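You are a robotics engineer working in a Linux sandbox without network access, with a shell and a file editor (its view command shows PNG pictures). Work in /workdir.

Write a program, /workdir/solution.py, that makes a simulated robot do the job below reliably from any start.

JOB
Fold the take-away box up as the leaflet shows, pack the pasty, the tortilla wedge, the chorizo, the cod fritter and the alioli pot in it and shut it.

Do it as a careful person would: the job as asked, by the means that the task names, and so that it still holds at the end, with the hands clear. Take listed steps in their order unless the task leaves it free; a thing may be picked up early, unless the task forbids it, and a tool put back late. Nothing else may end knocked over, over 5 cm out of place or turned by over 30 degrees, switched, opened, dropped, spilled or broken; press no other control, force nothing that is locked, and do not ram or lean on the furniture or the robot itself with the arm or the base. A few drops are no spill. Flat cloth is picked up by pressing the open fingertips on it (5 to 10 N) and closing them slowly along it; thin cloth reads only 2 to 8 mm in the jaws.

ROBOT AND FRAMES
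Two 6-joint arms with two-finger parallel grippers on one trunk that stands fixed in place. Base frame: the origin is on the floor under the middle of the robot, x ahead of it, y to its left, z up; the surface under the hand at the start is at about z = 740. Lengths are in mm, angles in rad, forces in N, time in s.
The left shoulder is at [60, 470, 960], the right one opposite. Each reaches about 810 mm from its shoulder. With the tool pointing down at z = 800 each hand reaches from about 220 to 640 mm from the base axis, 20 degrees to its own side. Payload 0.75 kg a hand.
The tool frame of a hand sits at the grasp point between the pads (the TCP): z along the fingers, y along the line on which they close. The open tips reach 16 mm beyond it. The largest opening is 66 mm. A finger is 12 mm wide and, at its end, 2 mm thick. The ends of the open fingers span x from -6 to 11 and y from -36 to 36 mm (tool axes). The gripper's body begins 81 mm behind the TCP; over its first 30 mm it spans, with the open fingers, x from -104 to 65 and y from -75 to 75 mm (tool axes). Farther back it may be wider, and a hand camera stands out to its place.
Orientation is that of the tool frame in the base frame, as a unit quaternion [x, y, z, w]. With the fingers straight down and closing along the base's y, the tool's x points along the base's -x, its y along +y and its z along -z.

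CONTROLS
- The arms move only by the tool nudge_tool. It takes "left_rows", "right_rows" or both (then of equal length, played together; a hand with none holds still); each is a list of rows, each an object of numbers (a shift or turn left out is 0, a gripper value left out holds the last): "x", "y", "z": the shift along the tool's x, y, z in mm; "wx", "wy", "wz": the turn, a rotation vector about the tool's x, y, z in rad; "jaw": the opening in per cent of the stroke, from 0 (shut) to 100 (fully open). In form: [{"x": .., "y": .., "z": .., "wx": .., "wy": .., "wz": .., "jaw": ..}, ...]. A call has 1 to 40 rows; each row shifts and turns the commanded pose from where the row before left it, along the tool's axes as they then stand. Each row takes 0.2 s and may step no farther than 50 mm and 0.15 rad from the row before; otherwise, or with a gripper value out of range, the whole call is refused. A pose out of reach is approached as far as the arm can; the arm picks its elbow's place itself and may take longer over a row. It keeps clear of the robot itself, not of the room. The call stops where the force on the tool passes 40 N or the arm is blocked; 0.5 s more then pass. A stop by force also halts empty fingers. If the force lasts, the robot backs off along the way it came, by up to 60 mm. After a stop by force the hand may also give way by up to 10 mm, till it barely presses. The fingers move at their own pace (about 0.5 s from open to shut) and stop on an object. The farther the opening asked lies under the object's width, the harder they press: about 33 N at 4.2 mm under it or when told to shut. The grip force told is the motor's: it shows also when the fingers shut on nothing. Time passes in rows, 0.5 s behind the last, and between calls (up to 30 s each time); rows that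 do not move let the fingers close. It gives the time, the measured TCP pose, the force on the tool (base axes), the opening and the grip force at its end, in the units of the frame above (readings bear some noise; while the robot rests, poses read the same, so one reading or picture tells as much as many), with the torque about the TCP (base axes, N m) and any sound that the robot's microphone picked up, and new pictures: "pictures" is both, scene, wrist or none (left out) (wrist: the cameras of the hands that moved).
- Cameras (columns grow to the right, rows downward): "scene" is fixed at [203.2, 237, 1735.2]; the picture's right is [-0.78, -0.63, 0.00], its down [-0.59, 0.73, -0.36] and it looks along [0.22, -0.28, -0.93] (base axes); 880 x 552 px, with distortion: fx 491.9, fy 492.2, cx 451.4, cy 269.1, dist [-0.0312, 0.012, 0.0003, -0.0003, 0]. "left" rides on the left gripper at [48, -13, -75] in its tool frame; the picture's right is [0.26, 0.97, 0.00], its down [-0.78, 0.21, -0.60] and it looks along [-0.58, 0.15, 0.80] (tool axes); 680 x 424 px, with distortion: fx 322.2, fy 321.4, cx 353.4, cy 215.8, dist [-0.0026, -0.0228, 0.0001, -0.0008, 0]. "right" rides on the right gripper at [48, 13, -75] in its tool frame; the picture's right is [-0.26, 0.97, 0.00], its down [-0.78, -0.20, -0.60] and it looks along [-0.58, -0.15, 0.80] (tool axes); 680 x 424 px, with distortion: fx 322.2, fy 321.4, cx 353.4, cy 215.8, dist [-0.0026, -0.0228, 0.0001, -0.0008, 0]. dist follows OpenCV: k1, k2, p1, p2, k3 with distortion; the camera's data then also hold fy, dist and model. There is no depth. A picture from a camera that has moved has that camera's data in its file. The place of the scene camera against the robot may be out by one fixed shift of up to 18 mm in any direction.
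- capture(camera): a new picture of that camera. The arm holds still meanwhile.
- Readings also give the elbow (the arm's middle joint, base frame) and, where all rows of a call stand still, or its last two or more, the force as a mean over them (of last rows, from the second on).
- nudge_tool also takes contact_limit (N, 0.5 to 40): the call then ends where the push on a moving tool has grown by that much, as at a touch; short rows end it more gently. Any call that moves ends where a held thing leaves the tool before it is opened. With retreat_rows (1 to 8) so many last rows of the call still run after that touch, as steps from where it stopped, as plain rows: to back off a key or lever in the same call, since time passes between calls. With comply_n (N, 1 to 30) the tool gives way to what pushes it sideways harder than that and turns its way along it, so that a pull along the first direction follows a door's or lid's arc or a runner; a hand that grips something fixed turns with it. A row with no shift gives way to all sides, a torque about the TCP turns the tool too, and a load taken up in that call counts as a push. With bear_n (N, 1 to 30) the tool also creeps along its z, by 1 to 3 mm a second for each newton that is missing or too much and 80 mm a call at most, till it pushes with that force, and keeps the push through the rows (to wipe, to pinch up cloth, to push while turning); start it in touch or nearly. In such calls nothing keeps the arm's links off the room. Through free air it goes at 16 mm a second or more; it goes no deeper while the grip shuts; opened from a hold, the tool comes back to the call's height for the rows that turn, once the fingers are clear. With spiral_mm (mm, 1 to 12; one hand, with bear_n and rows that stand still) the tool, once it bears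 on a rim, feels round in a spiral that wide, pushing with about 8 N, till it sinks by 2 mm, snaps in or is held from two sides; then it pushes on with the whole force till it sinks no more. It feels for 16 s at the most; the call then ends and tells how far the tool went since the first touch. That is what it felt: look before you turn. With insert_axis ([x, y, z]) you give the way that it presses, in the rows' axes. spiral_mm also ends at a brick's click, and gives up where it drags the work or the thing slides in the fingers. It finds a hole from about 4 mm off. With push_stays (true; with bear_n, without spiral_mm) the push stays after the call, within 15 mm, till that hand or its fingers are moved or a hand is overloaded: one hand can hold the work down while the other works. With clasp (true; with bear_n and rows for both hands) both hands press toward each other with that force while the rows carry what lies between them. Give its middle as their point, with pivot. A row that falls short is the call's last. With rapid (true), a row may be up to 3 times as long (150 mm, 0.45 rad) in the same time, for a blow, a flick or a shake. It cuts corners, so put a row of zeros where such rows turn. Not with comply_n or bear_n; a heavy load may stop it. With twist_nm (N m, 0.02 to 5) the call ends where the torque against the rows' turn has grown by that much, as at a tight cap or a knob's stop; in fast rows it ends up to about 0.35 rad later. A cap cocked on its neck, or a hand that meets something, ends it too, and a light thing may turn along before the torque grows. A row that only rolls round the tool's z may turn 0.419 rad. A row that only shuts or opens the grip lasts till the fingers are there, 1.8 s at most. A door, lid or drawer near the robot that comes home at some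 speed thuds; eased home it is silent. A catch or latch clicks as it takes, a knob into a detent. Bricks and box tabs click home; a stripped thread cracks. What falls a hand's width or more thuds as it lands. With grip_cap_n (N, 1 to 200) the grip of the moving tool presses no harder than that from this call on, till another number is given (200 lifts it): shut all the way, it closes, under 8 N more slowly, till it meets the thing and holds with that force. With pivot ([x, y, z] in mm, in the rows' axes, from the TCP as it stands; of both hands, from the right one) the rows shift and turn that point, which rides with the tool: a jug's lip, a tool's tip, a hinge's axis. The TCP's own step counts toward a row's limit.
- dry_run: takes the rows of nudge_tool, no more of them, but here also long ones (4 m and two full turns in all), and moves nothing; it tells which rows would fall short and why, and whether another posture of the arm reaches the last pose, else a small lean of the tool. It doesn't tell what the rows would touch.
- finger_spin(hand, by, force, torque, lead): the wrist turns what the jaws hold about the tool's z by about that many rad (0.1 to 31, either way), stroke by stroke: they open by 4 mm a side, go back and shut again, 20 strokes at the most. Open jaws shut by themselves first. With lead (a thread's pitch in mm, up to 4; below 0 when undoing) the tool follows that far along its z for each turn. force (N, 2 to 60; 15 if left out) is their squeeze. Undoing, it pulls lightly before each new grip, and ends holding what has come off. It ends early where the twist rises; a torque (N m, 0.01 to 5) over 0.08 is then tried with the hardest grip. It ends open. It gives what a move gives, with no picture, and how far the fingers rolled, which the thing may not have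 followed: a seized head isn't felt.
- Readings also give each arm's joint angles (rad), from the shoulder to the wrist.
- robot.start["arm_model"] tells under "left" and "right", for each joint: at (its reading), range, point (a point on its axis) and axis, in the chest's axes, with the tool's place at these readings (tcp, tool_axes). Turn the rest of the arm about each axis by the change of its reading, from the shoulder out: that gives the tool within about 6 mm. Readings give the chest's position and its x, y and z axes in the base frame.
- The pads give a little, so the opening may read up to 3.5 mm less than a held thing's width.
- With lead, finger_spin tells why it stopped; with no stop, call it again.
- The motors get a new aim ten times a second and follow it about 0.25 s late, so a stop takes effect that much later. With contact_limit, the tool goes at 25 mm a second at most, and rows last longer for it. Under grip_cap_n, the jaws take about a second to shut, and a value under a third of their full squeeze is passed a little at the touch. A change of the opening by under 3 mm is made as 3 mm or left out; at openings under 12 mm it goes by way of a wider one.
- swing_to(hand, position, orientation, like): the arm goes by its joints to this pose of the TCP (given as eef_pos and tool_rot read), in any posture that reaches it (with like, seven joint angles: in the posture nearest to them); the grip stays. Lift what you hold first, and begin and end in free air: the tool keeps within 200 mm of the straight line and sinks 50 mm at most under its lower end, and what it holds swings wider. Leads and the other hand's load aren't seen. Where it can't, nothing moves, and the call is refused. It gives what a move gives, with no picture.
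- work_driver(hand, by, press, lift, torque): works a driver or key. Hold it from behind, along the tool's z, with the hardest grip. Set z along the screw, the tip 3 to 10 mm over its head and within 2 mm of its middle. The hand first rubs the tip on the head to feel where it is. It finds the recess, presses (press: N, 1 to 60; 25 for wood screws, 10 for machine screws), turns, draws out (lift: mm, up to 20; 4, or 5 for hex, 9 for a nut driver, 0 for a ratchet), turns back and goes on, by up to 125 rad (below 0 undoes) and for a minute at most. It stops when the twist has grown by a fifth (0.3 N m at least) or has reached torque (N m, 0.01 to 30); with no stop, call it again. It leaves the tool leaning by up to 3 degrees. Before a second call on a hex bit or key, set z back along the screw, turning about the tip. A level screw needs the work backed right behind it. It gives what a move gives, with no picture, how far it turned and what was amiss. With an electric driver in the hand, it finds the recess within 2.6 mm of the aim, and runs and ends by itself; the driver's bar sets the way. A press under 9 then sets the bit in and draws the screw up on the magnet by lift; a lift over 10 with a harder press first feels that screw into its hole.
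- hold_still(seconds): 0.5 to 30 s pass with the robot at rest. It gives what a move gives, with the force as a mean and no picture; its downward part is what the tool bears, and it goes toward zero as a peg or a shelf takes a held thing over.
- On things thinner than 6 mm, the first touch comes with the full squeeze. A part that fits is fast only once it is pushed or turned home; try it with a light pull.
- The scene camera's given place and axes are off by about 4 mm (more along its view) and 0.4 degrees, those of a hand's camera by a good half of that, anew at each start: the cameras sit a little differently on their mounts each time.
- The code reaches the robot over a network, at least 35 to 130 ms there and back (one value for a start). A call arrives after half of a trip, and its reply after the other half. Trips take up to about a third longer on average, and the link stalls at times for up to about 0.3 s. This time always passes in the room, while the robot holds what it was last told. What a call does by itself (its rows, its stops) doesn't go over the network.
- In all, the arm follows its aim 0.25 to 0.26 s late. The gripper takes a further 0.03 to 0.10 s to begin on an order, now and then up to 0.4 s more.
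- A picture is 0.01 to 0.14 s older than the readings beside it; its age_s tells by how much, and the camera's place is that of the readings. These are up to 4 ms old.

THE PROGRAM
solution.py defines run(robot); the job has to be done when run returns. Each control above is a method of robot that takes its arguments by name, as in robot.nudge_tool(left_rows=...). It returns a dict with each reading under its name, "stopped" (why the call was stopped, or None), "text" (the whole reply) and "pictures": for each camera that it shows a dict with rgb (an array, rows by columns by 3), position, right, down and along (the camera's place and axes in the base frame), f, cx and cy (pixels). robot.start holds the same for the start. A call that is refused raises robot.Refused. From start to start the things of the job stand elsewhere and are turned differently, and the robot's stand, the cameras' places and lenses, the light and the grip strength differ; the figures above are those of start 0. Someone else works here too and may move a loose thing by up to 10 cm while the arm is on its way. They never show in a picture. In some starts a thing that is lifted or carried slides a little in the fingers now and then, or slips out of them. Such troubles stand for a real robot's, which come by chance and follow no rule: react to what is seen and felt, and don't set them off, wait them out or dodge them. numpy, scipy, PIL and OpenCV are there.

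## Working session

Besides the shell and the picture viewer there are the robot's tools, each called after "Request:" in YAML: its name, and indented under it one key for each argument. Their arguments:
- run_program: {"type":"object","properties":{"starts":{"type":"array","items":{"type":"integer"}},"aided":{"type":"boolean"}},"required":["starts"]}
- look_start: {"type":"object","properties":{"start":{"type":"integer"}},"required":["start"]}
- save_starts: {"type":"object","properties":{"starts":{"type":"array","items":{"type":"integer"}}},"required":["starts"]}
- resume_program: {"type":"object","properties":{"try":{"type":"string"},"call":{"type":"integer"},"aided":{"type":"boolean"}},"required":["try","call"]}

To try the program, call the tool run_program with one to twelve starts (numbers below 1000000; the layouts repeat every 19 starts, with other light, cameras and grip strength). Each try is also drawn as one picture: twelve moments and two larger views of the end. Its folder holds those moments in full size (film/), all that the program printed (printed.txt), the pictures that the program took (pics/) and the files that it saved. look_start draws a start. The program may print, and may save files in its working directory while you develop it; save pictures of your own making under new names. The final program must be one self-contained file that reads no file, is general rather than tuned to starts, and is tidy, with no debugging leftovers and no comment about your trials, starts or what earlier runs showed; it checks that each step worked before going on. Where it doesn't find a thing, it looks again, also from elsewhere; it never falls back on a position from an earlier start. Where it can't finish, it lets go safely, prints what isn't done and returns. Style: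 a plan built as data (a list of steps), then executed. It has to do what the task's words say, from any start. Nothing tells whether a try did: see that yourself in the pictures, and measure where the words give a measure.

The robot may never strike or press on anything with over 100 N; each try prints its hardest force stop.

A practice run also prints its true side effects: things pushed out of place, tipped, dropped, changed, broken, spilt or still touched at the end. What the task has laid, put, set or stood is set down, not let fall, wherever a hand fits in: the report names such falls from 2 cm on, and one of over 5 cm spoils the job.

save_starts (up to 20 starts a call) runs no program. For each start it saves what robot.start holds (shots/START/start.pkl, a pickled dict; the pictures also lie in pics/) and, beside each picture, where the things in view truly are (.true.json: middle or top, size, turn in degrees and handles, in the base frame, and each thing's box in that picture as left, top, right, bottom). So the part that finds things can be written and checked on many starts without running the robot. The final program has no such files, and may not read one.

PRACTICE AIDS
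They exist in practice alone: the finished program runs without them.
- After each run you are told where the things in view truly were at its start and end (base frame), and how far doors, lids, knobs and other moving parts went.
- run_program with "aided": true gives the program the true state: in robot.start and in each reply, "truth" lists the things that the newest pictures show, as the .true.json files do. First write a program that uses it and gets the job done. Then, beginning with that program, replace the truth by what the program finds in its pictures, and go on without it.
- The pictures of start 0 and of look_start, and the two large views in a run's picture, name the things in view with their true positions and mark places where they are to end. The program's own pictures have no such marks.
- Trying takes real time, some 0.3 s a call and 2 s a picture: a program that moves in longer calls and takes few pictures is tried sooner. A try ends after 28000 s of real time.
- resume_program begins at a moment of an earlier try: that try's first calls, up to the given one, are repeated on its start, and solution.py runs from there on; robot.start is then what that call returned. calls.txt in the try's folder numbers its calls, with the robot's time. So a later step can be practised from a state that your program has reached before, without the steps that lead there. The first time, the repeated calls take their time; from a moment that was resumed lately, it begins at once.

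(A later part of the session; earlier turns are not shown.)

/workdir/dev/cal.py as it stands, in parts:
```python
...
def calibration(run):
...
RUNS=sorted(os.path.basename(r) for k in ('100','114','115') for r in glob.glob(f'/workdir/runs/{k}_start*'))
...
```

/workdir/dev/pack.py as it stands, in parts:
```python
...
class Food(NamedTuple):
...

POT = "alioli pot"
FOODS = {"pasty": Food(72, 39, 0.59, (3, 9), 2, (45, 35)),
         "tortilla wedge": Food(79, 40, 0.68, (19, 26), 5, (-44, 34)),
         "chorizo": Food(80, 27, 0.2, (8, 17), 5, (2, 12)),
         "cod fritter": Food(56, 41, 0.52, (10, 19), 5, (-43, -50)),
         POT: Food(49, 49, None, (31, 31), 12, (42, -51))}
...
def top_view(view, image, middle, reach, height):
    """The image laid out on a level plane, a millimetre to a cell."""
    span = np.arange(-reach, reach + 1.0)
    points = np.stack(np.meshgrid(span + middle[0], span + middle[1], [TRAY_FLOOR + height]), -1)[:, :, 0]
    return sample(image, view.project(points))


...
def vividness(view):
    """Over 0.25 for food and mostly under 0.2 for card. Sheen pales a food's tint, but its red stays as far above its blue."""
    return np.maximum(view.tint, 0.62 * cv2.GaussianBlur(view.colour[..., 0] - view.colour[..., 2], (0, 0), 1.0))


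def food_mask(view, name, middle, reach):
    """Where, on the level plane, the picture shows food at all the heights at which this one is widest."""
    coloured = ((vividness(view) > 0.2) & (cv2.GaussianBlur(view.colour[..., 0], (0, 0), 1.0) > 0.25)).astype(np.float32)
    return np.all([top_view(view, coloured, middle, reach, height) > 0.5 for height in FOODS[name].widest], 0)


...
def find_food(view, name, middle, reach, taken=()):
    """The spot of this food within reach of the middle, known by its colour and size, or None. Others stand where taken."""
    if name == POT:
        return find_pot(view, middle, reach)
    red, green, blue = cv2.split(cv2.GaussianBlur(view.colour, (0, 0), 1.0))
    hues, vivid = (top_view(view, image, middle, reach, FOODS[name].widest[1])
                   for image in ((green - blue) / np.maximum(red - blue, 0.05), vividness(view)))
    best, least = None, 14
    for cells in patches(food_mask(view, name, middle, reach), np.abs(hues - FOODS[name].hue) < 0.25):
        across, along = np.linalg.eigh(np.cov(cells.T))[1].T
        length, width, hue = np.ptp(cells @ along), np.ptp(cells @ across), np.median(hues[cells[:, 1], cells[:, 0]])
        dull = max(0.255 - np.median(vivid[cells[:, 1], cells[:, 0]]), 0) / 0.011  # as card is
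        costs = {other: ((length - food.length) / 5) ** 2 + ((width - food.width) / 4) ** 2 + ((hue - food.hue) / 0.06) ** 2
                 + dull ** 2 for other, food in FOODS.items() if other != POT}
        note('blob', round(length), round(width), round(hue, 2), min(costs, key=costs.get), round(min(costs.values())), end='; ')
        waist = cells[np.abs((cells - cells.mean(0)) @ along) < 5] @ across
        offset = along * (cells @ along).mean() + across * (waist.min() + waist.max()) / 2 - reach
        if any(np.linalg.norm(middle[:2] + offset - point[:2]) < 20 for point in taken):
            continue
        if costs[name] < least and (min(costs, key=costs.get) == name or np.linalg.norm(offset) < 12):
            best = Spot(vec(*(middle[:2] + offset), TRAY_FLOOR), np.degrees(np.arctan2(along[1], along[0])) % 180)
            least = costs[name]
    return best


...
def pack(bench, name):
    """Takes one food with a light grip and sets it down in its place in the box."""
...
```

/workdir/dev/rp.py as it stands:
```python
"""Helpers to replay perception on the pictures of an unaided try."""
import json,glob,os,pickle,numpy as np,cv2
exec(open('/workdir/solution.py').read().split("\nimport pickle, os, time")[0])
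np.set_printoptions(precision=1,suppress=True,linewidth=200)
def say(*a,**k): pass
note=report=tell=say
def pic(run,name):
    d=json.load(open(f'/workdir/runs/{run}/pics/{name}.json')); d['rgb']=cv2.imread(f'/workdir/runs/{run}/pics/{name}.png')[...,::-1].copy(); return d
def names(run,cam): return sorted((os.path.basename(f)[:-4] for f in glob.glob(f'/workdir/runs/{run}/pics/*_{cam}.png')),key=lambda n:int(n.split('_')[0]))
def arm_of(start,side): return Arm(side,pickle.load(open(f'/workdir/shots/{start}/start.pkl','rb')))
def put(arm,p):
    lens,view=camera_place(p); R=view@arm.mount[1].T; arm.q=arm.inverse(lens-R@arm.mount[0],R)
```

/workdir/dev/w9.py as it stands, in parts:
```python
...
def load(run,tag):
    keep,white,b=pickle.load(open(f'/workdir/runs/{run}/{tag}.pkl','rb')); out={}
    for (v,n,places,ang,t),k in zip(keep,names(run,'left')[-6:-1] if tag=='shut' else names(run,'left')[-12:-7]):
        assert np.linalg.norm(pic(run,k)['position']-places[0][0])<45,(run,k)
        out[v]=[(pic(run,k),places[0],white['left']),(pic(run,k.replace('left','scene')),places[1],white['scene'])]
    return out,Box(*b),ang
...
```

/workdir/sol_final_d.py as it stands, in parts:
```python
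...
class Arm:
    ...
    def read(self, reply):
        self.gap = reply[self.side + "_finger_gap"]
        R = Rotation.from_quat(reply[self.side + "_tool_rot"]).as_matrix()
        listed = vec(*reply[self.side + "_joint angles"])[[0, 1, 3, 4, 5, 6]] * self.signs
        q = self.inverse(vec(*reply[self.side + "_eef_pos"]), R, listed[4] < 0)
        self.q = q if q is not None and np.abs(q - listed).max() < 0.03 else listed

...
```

```bash
cd /workdir && cat dev/arm.py; sed -n 1,110p dev/see.py; cat dev/cal.py
```

```text
"""Folds the take-away box, packs the five foods in it and shuts it.

A model of the blank, with an angle for each crease, is fitted to the pictures before and after each fold. The same
fit first tells how each arm truly stands against its readings. PLAN, at the end, lists the steps; each is checked,
and tried again where it has not worked.
"""
import copy
import itertools
import re
from collections import Counter
from contextlib import suppress
from typing import Callable, NamedTuple

import cv2
import numpy as np
from scipy.ndimage import binary_fill_holes, distance_transform_edt, map_coordinates
from scipy.spatial.transform import Rotation

# ---------------------------------------------------------------- geometry

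EX, EY, EZ = np.eye(3)
TABLE = 740.0
rad = np.radians


class Trouble(Exception):
    """A step can't be done."""


def vec(*v):
    return np.array(v, float)


def unit(v):
    return np.asarray(v, float) / np.linalg.norm(v)


def turn(v):
    return cv2.Rodrigues(np.asarray(v, float))[0]


def turn_vector(R):
    return Rotation.from_matrix(R).as_rotvec()


def rx(a):
    c, s = np.cos(a), np.sin(a)
    return np.array([[1, 0, 0], [0, c, -s], [0, s, c]])


def ry(a):
    c, s = np.cos(a), np.sin(a)
    return np.array([[c, 0, s], [0, 1, 0], [-s, 0, c]])


def rz(a):
    c, s = np.cos(a), np.sin(a)
    return np.array([[c, -s, 0], [s, c, 0], [0, 0, 1]])


def wrap(a):
    return (a + np.pi) % (2 * np.pi) - np.pi


def block_distance(points, low, high):
    return np.linalg.norm(np.maximum(np.maximum(low - points, points - high), 0), axis=-1)


def axes(z, y):
    """Tool axes with the fingers along z, closing as nearly along y as may be."""
    z = unit(z)
    y = unit(np.asarray(y, float) - z * np.dot(y, z))
    return np.stack([np.cross(y, z), y, z], 1)


def hand(closing, lean=0.0, toward=0.0):
    """Tool axes, in degrees: pointing down and closing along one bearing, then pointed toward another."""
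    upright = axes(-EZ, rz(rad(closing)) @ EX)
    return turn(-(rz(rad(toward)) @ EY) * rad(lean)) @ upright


def camera_place(picture):
    """The place and axes (right, down, along) that are given with a picture."""
    u, _, v = np.linalg.svd(np.transpose([picture["right"], picture["down"], picture["along"]]))
    return vec(*picture["position"]), u @ v


# ---------------------------------------------------------------- the arms

JOINT_RANGE = np.array([[-3.054, 3.054], [-1.815, 1.2217], [0.035, 3.107],
                        [-3.054, 3.054], [-1.8326, 2.199], [-3.054, 3.054]])
UPPER_ARM, FOREARM, WRIST_TO_TCP = vec(59.55, 0, 300), 300.0, 199.7
COMPLIANCE = vec(7.6, 3.2, 3.0, 14, 4.5, 30) / 1000  # rad per N m
OPEN = 66.0


def fingertip(finger, gap):
    """Middle of a fingertip's inner edge in the tool frame; finger is -1, 1, or 0 for the point between."""
    return vec(4.2, finger * max(gap / 2 - 0.4, 0), 16)


def hand_balls(gap):
    """Balls that enclose the hand, in the tool frame: middle and radius."""
    fingers = [(x, side * (gap / 2 + y), z, r) for side in (-1, 1)
               for x, y, z, r in ((4, 2, 11, 6), (4, 5, -4, 11), (2, 9, -26, 17), (0, 12, -55, 23))]
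    body = [(0, y, -103, 30) for y in (-48, 0, 48)] + [(48, y, -80, 22) for y in (-15, 15)]
    return np.array(fingers + body + [(-45, 0, -108, 30), (-78, 0, -108, 28), (0, 0, -150, 40)], float)


class Pose(NamedTuple):
    """A point of the tool (local) is to be at this point, with these axes and this opening, and to push so hard."""
    point: np.ndarray
    axes: np.ndarray
    local: np.ndarray = fingertip(0, 0)
    gap: float = None
    push: np.ndarray = np.zeros(3)

    def raised(self, height):
        return self._replace(point=self.point + height * EZ)

    def drawn_back(self, length):
        return self._replace(point=self.point - length * self.axes[:, 2])


class Arm:
    """One arm: its kinematics, how it differs from its readings, and how it trails its command."""

    def __init__(self, side, reply):
        self.side = side
        model = reply["arm_model"][side]
        self.shoulder = vec(*model["point"][1]) + np.round(reply["chest position"], -1)
        self.signs = vec(-1, 1, 1, -1, 1, -1) if side == "left" else np.ones(6)
        self.errors = np.zeros(15)  # joint offsets, shift of the base, shift and turn of the camera
        self.read(reply)
        self.take_command(self.q)
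        (p, R), (lens, view) = self.forward(self.q), camera_place(reply["pictures"][side])
        self.mount = R.T @ (lens - p), R.T @ view

    def read(self, reply):
        self.gap = reply[self.side + "_finger_gap"]
        R = Rotation.from_quat(reply[self.side + "_tool_rot"]).as_matrix()
        listed = vec(*reply[self.side + "_joint angles"])[[0, 1, 3, 4, 5, 6]] * self.signs
        q = self.inverse(vec(*reply[self.side + "_eef_pos"]), R, listed[4] < 0)
        self.q = q if q is not None and np.abs(q - listed).max() < 0.03 else listed

    def chain(self, q):
        """Points on the six axes, their directions, and the tool's pose."""
        waist = rz(q[0])
        upper = waist @ ry(q[1])
        fore = upper @ ry(q[2])
        rolled = fore @ rz(q[3])
        R = rolled @ ry(q[4]) @ rz(q[5])
        elbow = self.shoulder + upper @ UPPER_ARM
        wrist = elbow + fore[:, 2] * FOREARM
        points = [self.shoulder, self.shoulder, elbow, wrist, wrist, wrist]
        directions = [EZ, waist[:, 1], waist[:, 1], fore[:, 2], rolled[:, 1], R[:, 2]]
        return points, directions, wrist + R[:, 2] * WRIST_TO_TCP, R

    def forward(self, q):
        return self.chain(q)[2:]

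    def inverse(self, p, R, flipped=False):
        w = p - R[:, 2] * WRIST_TO_TCP - self.shoulder
        length, crook = np.linalg.norm(UPPER_ARM), np.arctan2(UPPER_ARM[0], UPPER_ARM[2])
        cosine = (w @ w - length ** 2 - FOREARM ** 2) / (2 * length * FOREARM)
        if abs(cosine) > 1:
            return None
        bend = np.arccos(cosine)
        q0 = np.arctan2(w[1], w[0])
        q1 = (np.arctan2(np.hypot(w[0], w[1]), w[2]) - crook
              - np.arctan2(FOREARM * np.sin(bend), length + FOREARM * cosine))
        M = (rz(q0) @ ry(q1 + bend + crook)).T @ R
        q3, q4, q5 = np.arctan2(M[1, 2], M[0, 2]), np.arccos(np.clip(M[2, 2], -1, 1)), np.arctan2(M[2, 1], -M[2, 0])
        if flipped:
            q3, q4, q5 = wrap(q3 + np.pi), -q4, wrap(q5 + np.pi)
        return vec(q0, q1, bend + crook, q3, q4, q5)

    def pose(self, q=None, errors=None):
        """Where the tool truly is at these readings."""
        e = self.errors if errors is None else errors
        p, R = self.forward((self.q if q is None else q) + e[:6])
        return p + e[6:9], R

    def lens(self, errors=None):
        """Where the hand's camera truly sits in the tool frame."""
        e = self.errors if errors is None else errors
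        return self.mount[0] + e[9:12], turn(e[12:15]) @ self.mount[1]

    def camera(self, q=None, errors=None):
        (p, R), (lens, view) = self.pose(q, errors), self.lens(errors)
        return p + R @ lens, R @ view

    def shortfall(self):
        """How far the tool is held off from where it was sent."""
        return np.linalg.norm(self.pose()[0] - self.pose(self.aim)[0])

    def balls(self, q, gap):
        points, _, p, R = self.chain(q + self.errors[:6])
        local = hand_balls(gap)
        middles = np.vstack([p + local[:, :3] @ R.T, np.linspace(points[3], points[2], 5)])
        return middles + self.errors[6:9], np.r_[local[:, 3], [40] * 5]

    def solve(self, p, R):
        """The readings that put the tool truly there, or None where the joints can't do it."""
        q = self.inverse(p - self.errors[6:9], R)
        if q is None:
            return None
        q = q - self.errors[:6]
        inside = np.minimum(q - JOINT_RANGE[:, 0], JOINT_RANGE[:, 1] - q).min() > 0.04
        return q if inside and q[2] > 0.35 and q[4] > 0.12 else None

    def reach(self, p, R):
        q = self.solve(p, R)
        if q is None:
            raise Trouble(f"the {self.side} hand can't reach {np.round(p)}")
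        return q

    def posture(self, pose):
        return self.solve(pose.point - pose.axes @ pose.local, pose.axes)

    def lag(self, q):
        """Reading minus command, per joint, while it turns forward and while it turns backward."""
        points, directions, _, R = self.chain(q)
        elbow, wrist = points[2], points[3]
        masses = [(0.79, 0.3 * self.shoulder + 0.7 * elbow), (0.73, 0.37 * elbow + 0.63 * wrist),
                  (0.72, wrist + 91 * R[:, 2] - 12 * R[:, 0])]
        out = np.cross(directions[1], EZ)
        shoulder = sum(m * (c - self.shoulder) @ out for m, c in masses) * 9.81e-3
        bend = sum(m * (c - elbow) @ out for m, c in masses[1:]) * 9.81e-3
        roll = 0.08 * np.cross(masses[2][1] - wrist, -EZ) @ directions[3]
        return (vec(-3, 1.5 + 0.5 * shoulder, -4 + bend, roll - 3, -3.8, -2.5) / 1000,
                vec(3, 4 + 4.25 * shoulder, -1.2 + 5.9 * max(bend, 0), roll + 3, 3.8, 2.5) / 1000)

    def strain(self, q, point, push):
        """How far the joints give when the tool pushes at this point."""
        points, directions = self.chain(q)[:2]
        return COMPLIANCE * [d @ np.cross(point - a, push) / 1000 for a, d in zip(points, directions)]

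    def plan(self, q, point=None, push=np.zeros(3)):
        """The joint command under which the soft joints run on to these readings and push so hard."""
        strained = q if point is None else q + self.strain(q, point, push)
        self.heading = np.clip(self.heading + (strained - self.strained) / 0.003, 0, 1)
        self.aim, self.strained, self.pushed_at, self.push = q, strained, point, push
        ahead, behind = self.lag(strained)
        return strained - behind + self.heading * (behind - ahead)

    def take_command(self, q):
        """Notes a joint command that was reached by other means than a known path."""
        ahead, behind = self.lag(q)
        self.command, self.aim, self.strained, self.pushed_at, self.push = q, self.q, self.q, None, np.zeros(3)
        self.heading = np.clip((behind - (self.q - q)) / (behind - ahead), 0, 1)

    def step(self, command):
        """The shift and turn from the present command to this one, in the tool's axes."""
        (p, R), (P, Q) = self.forward(self.command), self.forward(command)
        return R.T @ (P - p), turn_vector(R.T @ Q)

    def row(self, command, gap):
        row = dict(zip(("x", "y", "z", "wx", "wy", "wz"), map(float, np.concatenate(self.step(command)))))
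        if gap is not None:
            row["jaw"] = float(np.clip(gap / OPEN * 100, 0, 100))
        self.command = command
        return row


# ---------------------------------------------------------------- seeing

def table_colour(picture):
    rgb = np.reshape(picture["rgb"], (-1, 3))
    return np.median(rgb[rgb[:, 2] >= np.percentile(rgb[:, 2], 94)], 0)


class View:
    """A picture, sorted into card and table, and the true place of its camera; white is how that camera shows the table."""

    def __init__(self, picture, place, white):
        self.place = place
        self.focal, self.centre = vec(picture["f"], picture.get("fy", picture["f"])), vec(picture["cx"], picture["cy"])
        self.distortion = picture.get("dist", np.zeros(5))
        rgb = cv2.GaussianBlur(np.asarray(picture["rgb"], np.float32), (0, 0), 0.7)
        self.colour = rgb / np.float32(white * max(table_colour(picture)[2] / white[2], 0.7))
        smooth = cv2.GaussianBlur(self.colour, (0, 0), 1.0)
        self.light = smooth.mean(2)
        self.tint = (smooth[..., 0] - smooth[..., 2]) / (smooth.sum(2) + 0.03)
        card = (self.tint > 0.07) & (self.tint < 0.3) & (self.light > 0.16)
        self.kind = card * np.float32(1) - ((self.tint < 0.055) & (self.light > 0.45))  # card 1, table -1, else 0

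    def moved(self, place):
        view = copy.copy(self)
        view.place = place
        return view

    def project(self, points):
        """The pixels of these points; those that lie far out of view are drawn in toward it."""
        local = (points - self.place[0]) @ self.place[1]
        xy = local[..., :2] / np.maximum(local[..., 2:], 10)
        r2 = np.minimum((xy ** 2).sum(-1, keepdims=True), 2.0)
        k1, k2, p1, p2, k3 = self.distortion
        skew = 2 * (xy @ vec(p2, p1))[..., None] * xy + r2 * vec(p2, p1)
        return (xy * (1 + r2 * (k1 + r2 * (k2 + r2 * k3))) + skew) * self.focal + self.centre


def sample(image, pixels):
    return map_coordinates(image, [pixels[..., 1], pixels[..., 0]], order=1)


def rim_points():
    """Points round each panel of the flat blank, on both faces: the panel's number, the point, and its edge's way."""
    found = []
    for number, (parent, point, out, outline) in enumerate(PANELS.values()):
        for a, b in zip(outline, np.roll(outline, -1, 0)):
            if parent and abs(((a + b) / 2 - point[:2]) @ out[:2]) < 1:
                continue  # the edge along its own crease tells nothing of a panel
            length = np.linalg.norm(b - a)
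            way = (b - a) / max(length, 1)
            found += [[number, *(a + way * t), 0, *way, 0] for t in np.arange(4, length - 3, 6)]
    found = np.array(found)
    return np.tile(found[:, 0].astype(int), 2), np.vstack([found[:, 1:4], found[:, 1:4] + CARD * EZ]), np.tile(found[:, 4:], (2, 1))


RIM_PANEL, RIM_POINT, RIM_WAY = rim_points()


def rim_places(box, which, along=0.0):
    shifts, turns = map(np.array, zip(*map(box.frame, PANELS)))
    panels = RIM_PANEL[which]
    return shifts[panels] + np.einsum("nij,nj->ni", turns[panels], RIM_POINT[which] + along * RIM_WAY[which])


class Edges(NamedTuple):
    """Rim points of the box, their pixels in a picture, and the outward normals there."""
    which: np.ndarray
    pixels: np.ndarray
    normals: np.ndarray

    def misfit(self, view, box):
        return ((view.project(rim_places(box, self.which)) - self.pixels) * self.normals).sum(1)


def silhouette(view, box):
    mask = np.zeros(view.kind.shape, np.float32)
    for name, (*_, corners) in PANELS.items():
        for z in (0, CARD):
            pixels = view.project(box.place(np.c_[corners, np.full(len(corners), z)], name))
            cv2.fillPoly(mask, [np.round(np.clip(pixels, -3000, 3000) * 8).astype(np.int32)], 1, shift=3)
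    return mask


def outline(view, box):
    """Where the box ought to stand out against its background."""
    mask = silhouette(view, box)
    which = np.arange(len(RIM_PANEL))
    pixels = view.project(rim_places(box, which))
    ways = view.project(rim_places(box, which, 1.0)) - pixels
    normals = ways[:, ::-1] * (1, -1) / (np.linalg.norm(ways, axis=1)[:, None] + 1e-9)
    normals *= np.where(sample(mask, pixels + 5 * normals) > sample(mask, pixels - 5 * normals), -1, 1)[:, None]
    outermost = ((pixels - np.roll(pixels, len(pixels) // 2, 0)) * normals).sum(1) >= 0
    free = sum(sample(mask, pixels + k * normals) for k in (2.5, 5, 8)) < 0.2
    framed = ((pixels > 6) & (pixels < np.subtract(mask.shape[::-1], 7))).all(1)
    keep = outermost & free & framed & (sample(mask, pixels - 4 * normals) > 0.9)
    return Edges(which[keep], pixels[keep], normals[keep])


def strongest_step(score, pixels, normals, reach):
    """For profiles taken every half pixel along the normals: which have a peak, and at which pixel."""
    offsets = np.arange(-reach, reach + 0.1, 0.5)
    k = np.clip((score * (1 - 0.6 * np.abs(offsets) / reach)).argmax(1), 1, len(offsets) - 2)
    before, peak, after = (score[np.arange(len(k)), k + d] for d in (-1, 0, 1))
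    fine = np.clip(0.5 * (before - after) / np.minimum(before - 2 * peak + after, -1e-6), -1, 1)
    return np.minimum(before, after) > 0, pixels + normals * (offsets[k] + fine / 2)[:, None]


def profiles(image, pixels, normals, reach, shift):
"""Replays the calibration of an unaided try from its pictures (cached)."""
exec(open('/workdir/dev/rp.py').read().replace("open('/workdir/solution.py').read().split(\"\\nimport pickle, os, time\")[0]","''.join(open(f'/workdir/dev/{n}.py').read() for n in 'arm ctl box see bench fold lid pack close plan'.split())"))
def short(n): return n
def calibration(run):
    start=int(run.split('start')[1]); f=f'/tmp/cal_{run}.pkl'
    arms={s:arm_of(start,s) for s in ('left','right')}
    if not os.path.exists(f):
        sc=names(run,'scene'); white={'scene':table_colour(pic(run,sc[0]))}; place=camera_place(pic(run,sc[0]))
        L=names(run,'left')[1:13]; num=lambda n:int(n.split('_')[0])
        p=pic(run,[n for n in sc if num(n)<num(L[0])][-1]); v=View(p,place,white['scene'])
        box=fit_box([v],search([v],Box(vec(470,250,TABLE),np.eye(3)),220),{})
        for side,ns in (('left',L),('right',names(run,'right')[1:11])):
            arm=arms[side]; blank=box; sights=[]
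            for n in ns:
                p=pic(run,n); white.setdefault(side,table_colour(p)); put(arm,p)
                view,edges=fit_camera(View(p,arm.camera(),white[side]),box,12,0.04); a,b=agreement(view,box)
                if a>40 and b<.1*a:
                    sights.append((arm.q,view,edges)); arm.errors,box,mis=fit_arm(arm,sights,blank,1 if side=='left' else .01)
            if side=='left':
                p=pic(run,[n for n in sc if num(n)>num(L[-1])][0]); place=fit_camera(View(p,place,white['scene']),box,12,0.007)[0].place
        pickle.dump(({s:a.errors for s,a in arms.items()},white,place),open(f,'wb'))
    errors,white,place=pickle.load(open(f,'rb'))
    for s in arms: arms[s].errors=errors[s]
    def view(n):
        cam=n.split('_')[1]; p=pic(run,n)
        if cam=='scene': return View(p,place,white[cam])
        put(arms[cam],p); return View(p,arms[cam].camera(),white[cam])
    return view
RUNS=sorted(os.path.basename(r) for k in ('100','114','115') for r in glob.glob(f'/workdir/runs/{k}_start*'))
if __name__=='__main__' and len(__import__('sys').argv)>1 and __import__('sys').argv[1] in '01':
    for r in RUNS[int(__import__('sys').argv[1])::2]: calibration(r)
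```

```bash
cd /workdir && for r in $(ls runs | awk -F_ '$1>=60'); do grep -H -i "pack.*\(left the tool\|left the hand\|not in the hand\)" runs/$r/printed.txt 2>/dev/null; done | sed 's/runs\///; s/printed.txt://; s/(right hand)//g; s/; the commanded pose.*//' | cut -c1-170; ls runs | awk -F_ '$1>=60{c[$1]++} END{for(k in c) if(c[k]>=6) printf "%s:%d ",k,c[k]}' ; cat dev/rp.py; python3 - <<'EOF'
import json,glob
for f in glob.glob('/workdir/shots/0/pics/*scene*.true.json')+glob.glob('/workdir/shots/0/*scene*.true.json'):
    d=json.load(open(f))
    for t in (d if isinstance(d,list) else d.get('things',d)):
        if 'box' not in t['name']: print({k:v for k,v in t.items() if k!='box'})
EOF
```

```text
079_start12/pack the pasty | stopped in row 4 : the held thing left the tool; t; stopped in row 4 : the held thing left the tool; t; stopped in row 3 : the held thing lef
079_start16/pack the pasty | stopped in row 4 : the held thing left the tool; t; stopped in row 4 : the held thing left the tool; t; stopped in row 3 : the held thing lef
079_start7/pack the pasty | stopped in row 4 : the held thing left the tool; t; stopped in row 3 : the held thing left the tool; t; stopped in row 3 : the held thing left
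084_start13/pack the cod fritter | the cod fritter is not in the hand;
084_start15/pack the tortilla wedge | the tortilla wedge is no longer there; stopped in row 17 : the held thing left the tool;; stopped in row 6 : the held thing left the
086_start42/pack the cod fritter | the cod fritter is not in the hand;
094_start215/Trying to pack the tortilla wedge: stopped in row 10 : the held thing left the tool
094_start215/pack the tortilla wedge | stopped in row 10 : the held thing left the tool;;
094_start235/Trying to pack the chorizo: stopped in row 6 : the held thing left the tool
094_start235/pack the chorizo | stopped in row 6 : the held thing left the tool; t;
108_start320/Trying to pack the tortilla wedge: stopped in row 9 : the held thing left the tool
108_start320/pack the tortilla wedge | stopped in row 9 : the held thing left the tool; t; the tortilla wedge is not to be seen; the tortilla wedge is not to be seen; the
111_start320/Trying to pack the tortilla: it has left the hand.
112_start320/Trying to pack the tortilla: it has left the hand.
115_start412/Trying to pack the chorizo: stopped in row 5 : the held thing left the tool
115_start423/Trying to pack the pasty: stopped in row 6 : the held thing left the tool
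118_start424/Trying to pack the pasty: stopped in row 6 : the held thing left the tool
118_start424/Trying to pack the pasty: stopped in row 11 : the held thing left the tool
118_start424/pack the pasty | stopped in row 6 : the held thing left the tool; t; stopped in row 11 : the held thing left the tool;;
119_start506/Trying to pack the tortilla wedge: stopped in row 21 : the held thing left the tool
119_start507/Trying to pack the tortilla wedge: stopped in row 6 : the held thing left the tool
119_start509/Trying to pack the pasty: stopped in row 6 : the held thing left the tool
119:12 079:8 100:12 080:12 090:10 114:12 115:12 084:10 108:12 094:8 085:10 118:10 086:10 """Helpers to replay perception on the pictures of an unaided try."""
import json,glob,os,pickle,numpy as np,cv2
exec(open('/workdir/solution.py').read().split("\nimport pickle, os, time")[0])
np.set_printoptions(precision=1,suppress=True,linewidth=200)
def say(*a,**k): pass
note=report=tell=say
def pic(run,name):
    d=json.load(open(f'/workdir/runs/{run}/pics/{name}.json')); d['rgb']=cv2.imread(f'/workdir/runs/{run}/pics/{name}.png')[...,::-1].copy(); return d
def names(run,cam): return sorted((os.path.basename(f)[:-4] for f in glob.glob(f'/workdir/runs/{run}/pics/*_{cam}.png')),key=lambda n:int(n.split('_')[0]))
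def arm_of(start,side): return Arm(side,pickle.load(open(f'/workdir/shots/{start}/start.pkl','rb')))
def put(arm,p):
    lens,view=camera_place(p); R=view@arm.mount[1].T; arm.q=arm.inverse(lens-R@arm.mount[0],R)
{'name': 'pasty', 'centre': [328.0, -305.0, 754.0], 'size': [72.0, 39.0, 20.0], 'yaw': -86.0, 'tilt': 0, 'foot_top_z': [744.0, 764.0]}
{'name': 'tortilla wedge', 'centre': [390.0, -305.0, 757.0], 'size': [79.0, 40.0, 26.0], 'yaw': -90.0, 'tilt': 0, 'foot_top_z': [744.0, 770.0]}
{'name': 'chorizo', 'centre': [452.0, -305.0, 756.0], 'size': [80.0, 27.0, 24.0], 'yaw': -96.0, 'tilt': 0, 'foot_top_z': [744.0, 768.0]}
{'name': 'cod fritter', 'centre': [510.0, -305.0, 758.0], 'size': [56.0, 41.0, 28.0], 'yaw': -82.0, 'tilt': 0, 'foot_top_z': [744.0, 772.0]}
{'name': 'alioli pot', 'centre': [572.0, -305.0, 759.0], 'size': [49.0, 49.0, 31.0], 'yaw': -90.0, 'tilt': 0, 'foot_top_z': [744.0, 775.0]}
{'name': 'black order tray', 'centre': [450.0, -305.0, 746.0], 'size': [130.0, 320.0, 12.0], 'yaw': -90.0, 'tilt': 0, 'foot_top_z': [740.0, 752.0]}
```

Request:
save_starts:
  starts: [506]

```text
shots/506: start.pkl, pics/000_scene.true.json, pics/000_right.true.json, pics/000_left.true.json
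```

```bash
cd /workdir; cat > dev/x1.py <<'EOF'
exec(open('/workdir/dev/cal.py').read().split("RUNS=")[0])
view=calibration('119_start506')
rows=[]
for n in ('346','377','379','381'):
    v=view(n+'_right'); r,g,b=cv2.split(cv2.GaussianBlur(v.colour,(0,0),1.0))
    hue=(g-b)/np.maximum(r-b,0.05)
    im=cv2.applyColorMap(np.uint8(np.clip((hue-0.4)/0.5,0,1)*255),cv2.COLORMAP_JET)*((r-b)>0.12)[...,None]
    rows.append(np.hstack([np.uint8(np.clip(v.colour[...,::-1]*170,0,255)),im]))
cv2.imwrite('/tmp/x1.png',np.vstack(rows))
EOF
python3 dev/x1.py
```

```text
(no output)
```

View /tmp/x1.png

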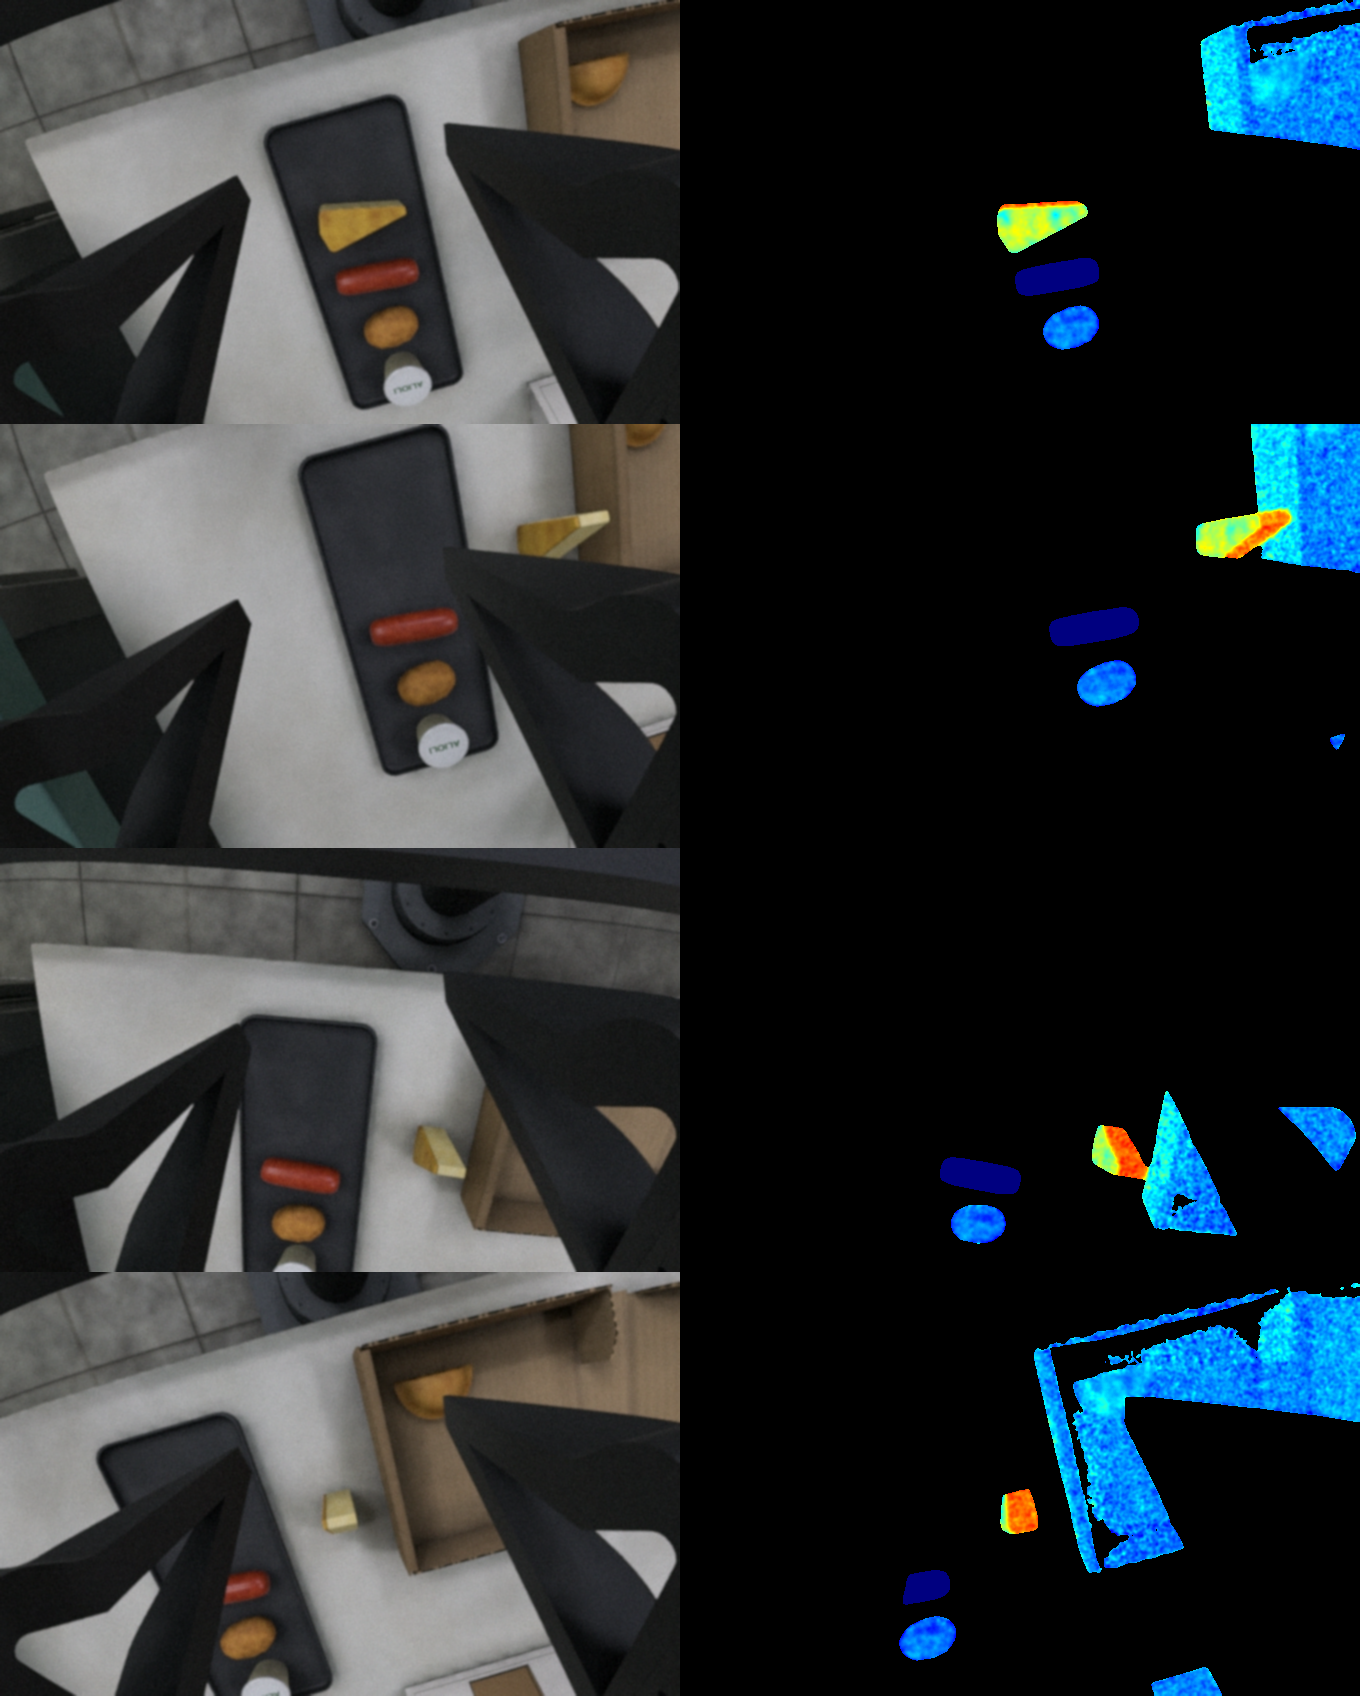

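```bash
cd /workdir && cp dev/pack.py dev/old/pack_d.py && python3 - <<'EOF'
import re
s=open('dev/pack.py').read()
s=s.replace('''POT = "alioli pot"
''','''WEDGE, POT = "tortilla wedge", "alioli pot"
''').replace('''         "tortilla wedge": Food(''','''         WEDGE: Food(''')
s=s.replace('''def food_mask(view''','''def hue_of(view):
    red, green, blue = cv2.split(cv2.GaussianBlur(view.colour, (0, 0), 1.0))
    return (green - blue) / np.maximum(red - blue, 0.05)


def food_mask(view''')
s=s.replace('''    red, green, blue = cv2.split(cv2.GaussianBlur(view.colour, (0, 0), 1.0))
    hues, vivid = (top_view(view, image, middle, reach, FOODS[name].widest[1])
                   for image in ((green - blue) / np.maximum(red - blue, 0.05), vividness(view)))
''','''    hues, vivid = (top_view(view, image, middle, reach, FOODS[name].widest[1]) for image in (hue_of(view), vividness(view)))
''')
open('dev/pack.py','w').write(s)
EOF
ls /tmp/cal_* | wc -l; cat > dev/x2.py <<'EOF'
exec(open('/workdir/dev/cal.py').read().split("if __name__")[0])
def yellow(view,th=0.63):
    m=(cv2.GaussianBlur(hue_of(view),(0,0),1.0)>th)&(view.colour[...,0]-view.colour[...,2]>0.14)
    return cv2.morphologyEx(m.astype(np.uint8),cv2.MORPH_OPEN,np.ones((5,5)))
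tiles=[]
for run in RUNS:
    view=calibration(run); R=names(run,'right'); out=[]
    v=view(R[14])
    for n in R[12:22]:
        v=view(n); m=yellow(v); st=cv2.connectedComponentsWithStats(m)[2][1:,4]; st=np.sort(st)[::-1]
        out.append('/'.join(map(str,st[:2])) or '-')
    print(run[-3:],*out)
EOF
python3 dev/x2.py
```

```text
37
300 2677/30 7421/377 8714 2061 2657/69 8458/331 10164/315 7769/372 124/64 -
301 4010 2803 9457/151 10225/283 - 2838 9734 12756 9300 -
302 3387 2785 9639 10165 - 2778 9132 12082 8361/56 1836
303 2769 6447/345 6938 2272 2760 8727/361 11058/323 8115/362 - -
304 2734 8853 9645 - 2816 8406/215 10064/210 7547/283 - -
305 2779 6993/340 7911 2225 2795 8543 11633 8388 2750 -
306 2698 9770 10128 - 2722 8914/57 11500/45 7966 2544/199 -
307 2814 7494/232 8563 1765 2890 9342/247 10892/685 8995/223 647/270 -
308 2749 7159/517 8274 2937 2785 8980 11779/78 7968/47 326/72 -
309 3019 7880/733 10356 2036 2985 10820/25 13729/305 11226 384 -
310 2745 7425/507 8592 2856 2812 9635 12885 8740 2245/178 -
311 2592 7379/301 8730 1698 2524 8935/80 11832 8789 1656 -
400 2792 9840 10462 - 2816 9284 12121/93 8756/50 2397/194 -
401 2790 9689 10183 - 2827 7800 8721 12235/120 8593/25 2915/108
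402 2701 7726/373 8925 2004 2694 8550/83 11397/81 7937 2265/129 -
403 2797 7126/404 7540 2825 2841 8639 11240 8268 629/193 -
404 2723 10067 10524 - 2698 8890/280 10860/235 8337/329 95/84 -
405 2743 7025/601 8036 2738 2812 8995 11834 8686/61 2374/179 -
406 2740 9065 10099 - 2775 8666 11958 8191 1963 -
407 2695 8828 9837 - 2688 8119/324 9579/278 7981/258 339/113 -
408 2928 9875/25 10433 - 2972 9620 13103 9277 3258 -
409 2800 9648 10036 - 2799 9223 12129 8323 537/144 -
410 3602 2904 7536/880 9021/111 1681 2903 10918 2953 11288/257 14423/302
411 2753 9877 10190/40 - 2802 9928 13456 9430 1519/113 -
412 3101/145 2722 10117 10465 - 2766 8841/76 12495 8287 -
413 2808 6810/669 8299 2596 2780 8712 11252/88 8044 - -
414 3527 2734 10045 10890 - 2802 9741/386 11872/343 8918/509 -
415 3521 2785/39 7594/370 8328 1211 2781 8813/316 11167/295 2761 8798/332
416 2906 2752 7834/340 9424 1751 2773 8920/395 11339/314 8924/414 -
417 2768 7239/608 9070 2516 2808/99 9211/244 11804/254 2756 9398/259 11762/222
418 2713 9641 9988 - 2727 8745/283 10274/220 7954/335 - -
419 2768 6803/447 7765 2661 2832 8590 10916 8437 2937 -
420 2873 7367/233 8534 - 2945 8946 11767 8512 3220 -
421 2702 8990 9242 - 2754 8168/176 9502/183 7658/263 493/156 -
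422 2835 8255/465 9385 3199 2881 9563 12493 9046 547/129 -
423 2897 7650/536 8927 2837 10142 10480/114 - 2902 10472/35 12601/824
```

```bash
cd /workdir && grep -n "def .*fit\|def solve\|def gauss\|lstsq\|least_sq" dev/see.py dev/box.py && sed -n '/^def settle/,/^$/p;/^def descend/,/^$/p' dev/see.py | head -40; grep -n "def put_back" -A22 dev/lid.py; cat ed.py
```

```text
dev/see.py:73:    def misfit(self, view, box):
dev/see.py:178:def fit_box(views, box, spreads):
dev/see.py:188:def fit_camera(view, box, shift, swing):
dev/see.py:213:def finger_misfit(arm, views):
dev/see.py:218:    def misfit(errors):
dev/see.py:236:def fit_arm(arm, sights, box, unsure):
def settle(residuals, x, spread, scale):
    """Robust least squares for values that are thought to lie within their spread of zero."""
    for _ in range(4):
        r = residuals(x)
        slopes = np.transpose([residuals(x + d) - r for d in np.diag(spread) / 1000]) * 1000
        weights = 0.25 / (scale ** 2 + r ** 2)
        normal = slopes.T @ (slopes * weights[:, None]) + np.eye(len(x))
        x = x - spread * np.linalg.solve(normal, slopes.T @ (weights * r) + x / spread)
    return x

71:def put_back(bench):
72-    """Takes the open box to its place for packing again, if it has been moved from there."""
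73-    if is_astray(bench) and bench.box.folds["back"] < 35:
74-        box, goal = bench.box, lid_place(bench, 376)
75-        park(bench, bench.right)
76-        take_by_side(bench, [box.lying(*place) for place in np.linspace((*box.p[:2], box.yaw % 360), (*goal.p[:2], 180), 8)])
77-        bench.look()
78-
79-
80-def slanted(panel, edge, bearing, inner):
81-    """A grip that comes over this point of a panel's edge."""
82-    return Grip(panel, tuple(vec(*edge) + 23 * (rz(rad(bearing)) @ EX)[:2]), bearing, inner)
83-
84-
85-def fold_on_lid(bench, choices):
86-    """Folds a wing or the flap by the grip and to the angle, of those given, that suit the left arm best."""
87-    arm = bench.left
88-    pin(bench, bench.right)
89-    box = bench.look()
90-
91-    def merit(choice):
92-        grip, top = choice
93-        poses = [grip.pose(box, back=45)] + [grip.pose(box.folded({grip.panel: a})) for a in steps(0, top, by=10)]
def sub(f,a,b,n=1):
    f='/workdir/dev/'+f; s=open(f).read(); assert a in s,(f,a); open(f,'w').write(s.replace(a,b) if n==0 else s.replace(a,b,n))
def between(f,a,b,new):
    f='/workdir/dev/'+f; s=open(f).read(); i=s.index(a); j=s.index(b,i) if b else len(s); open(f,'w').write(s[:i]+new+s[j:])
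```

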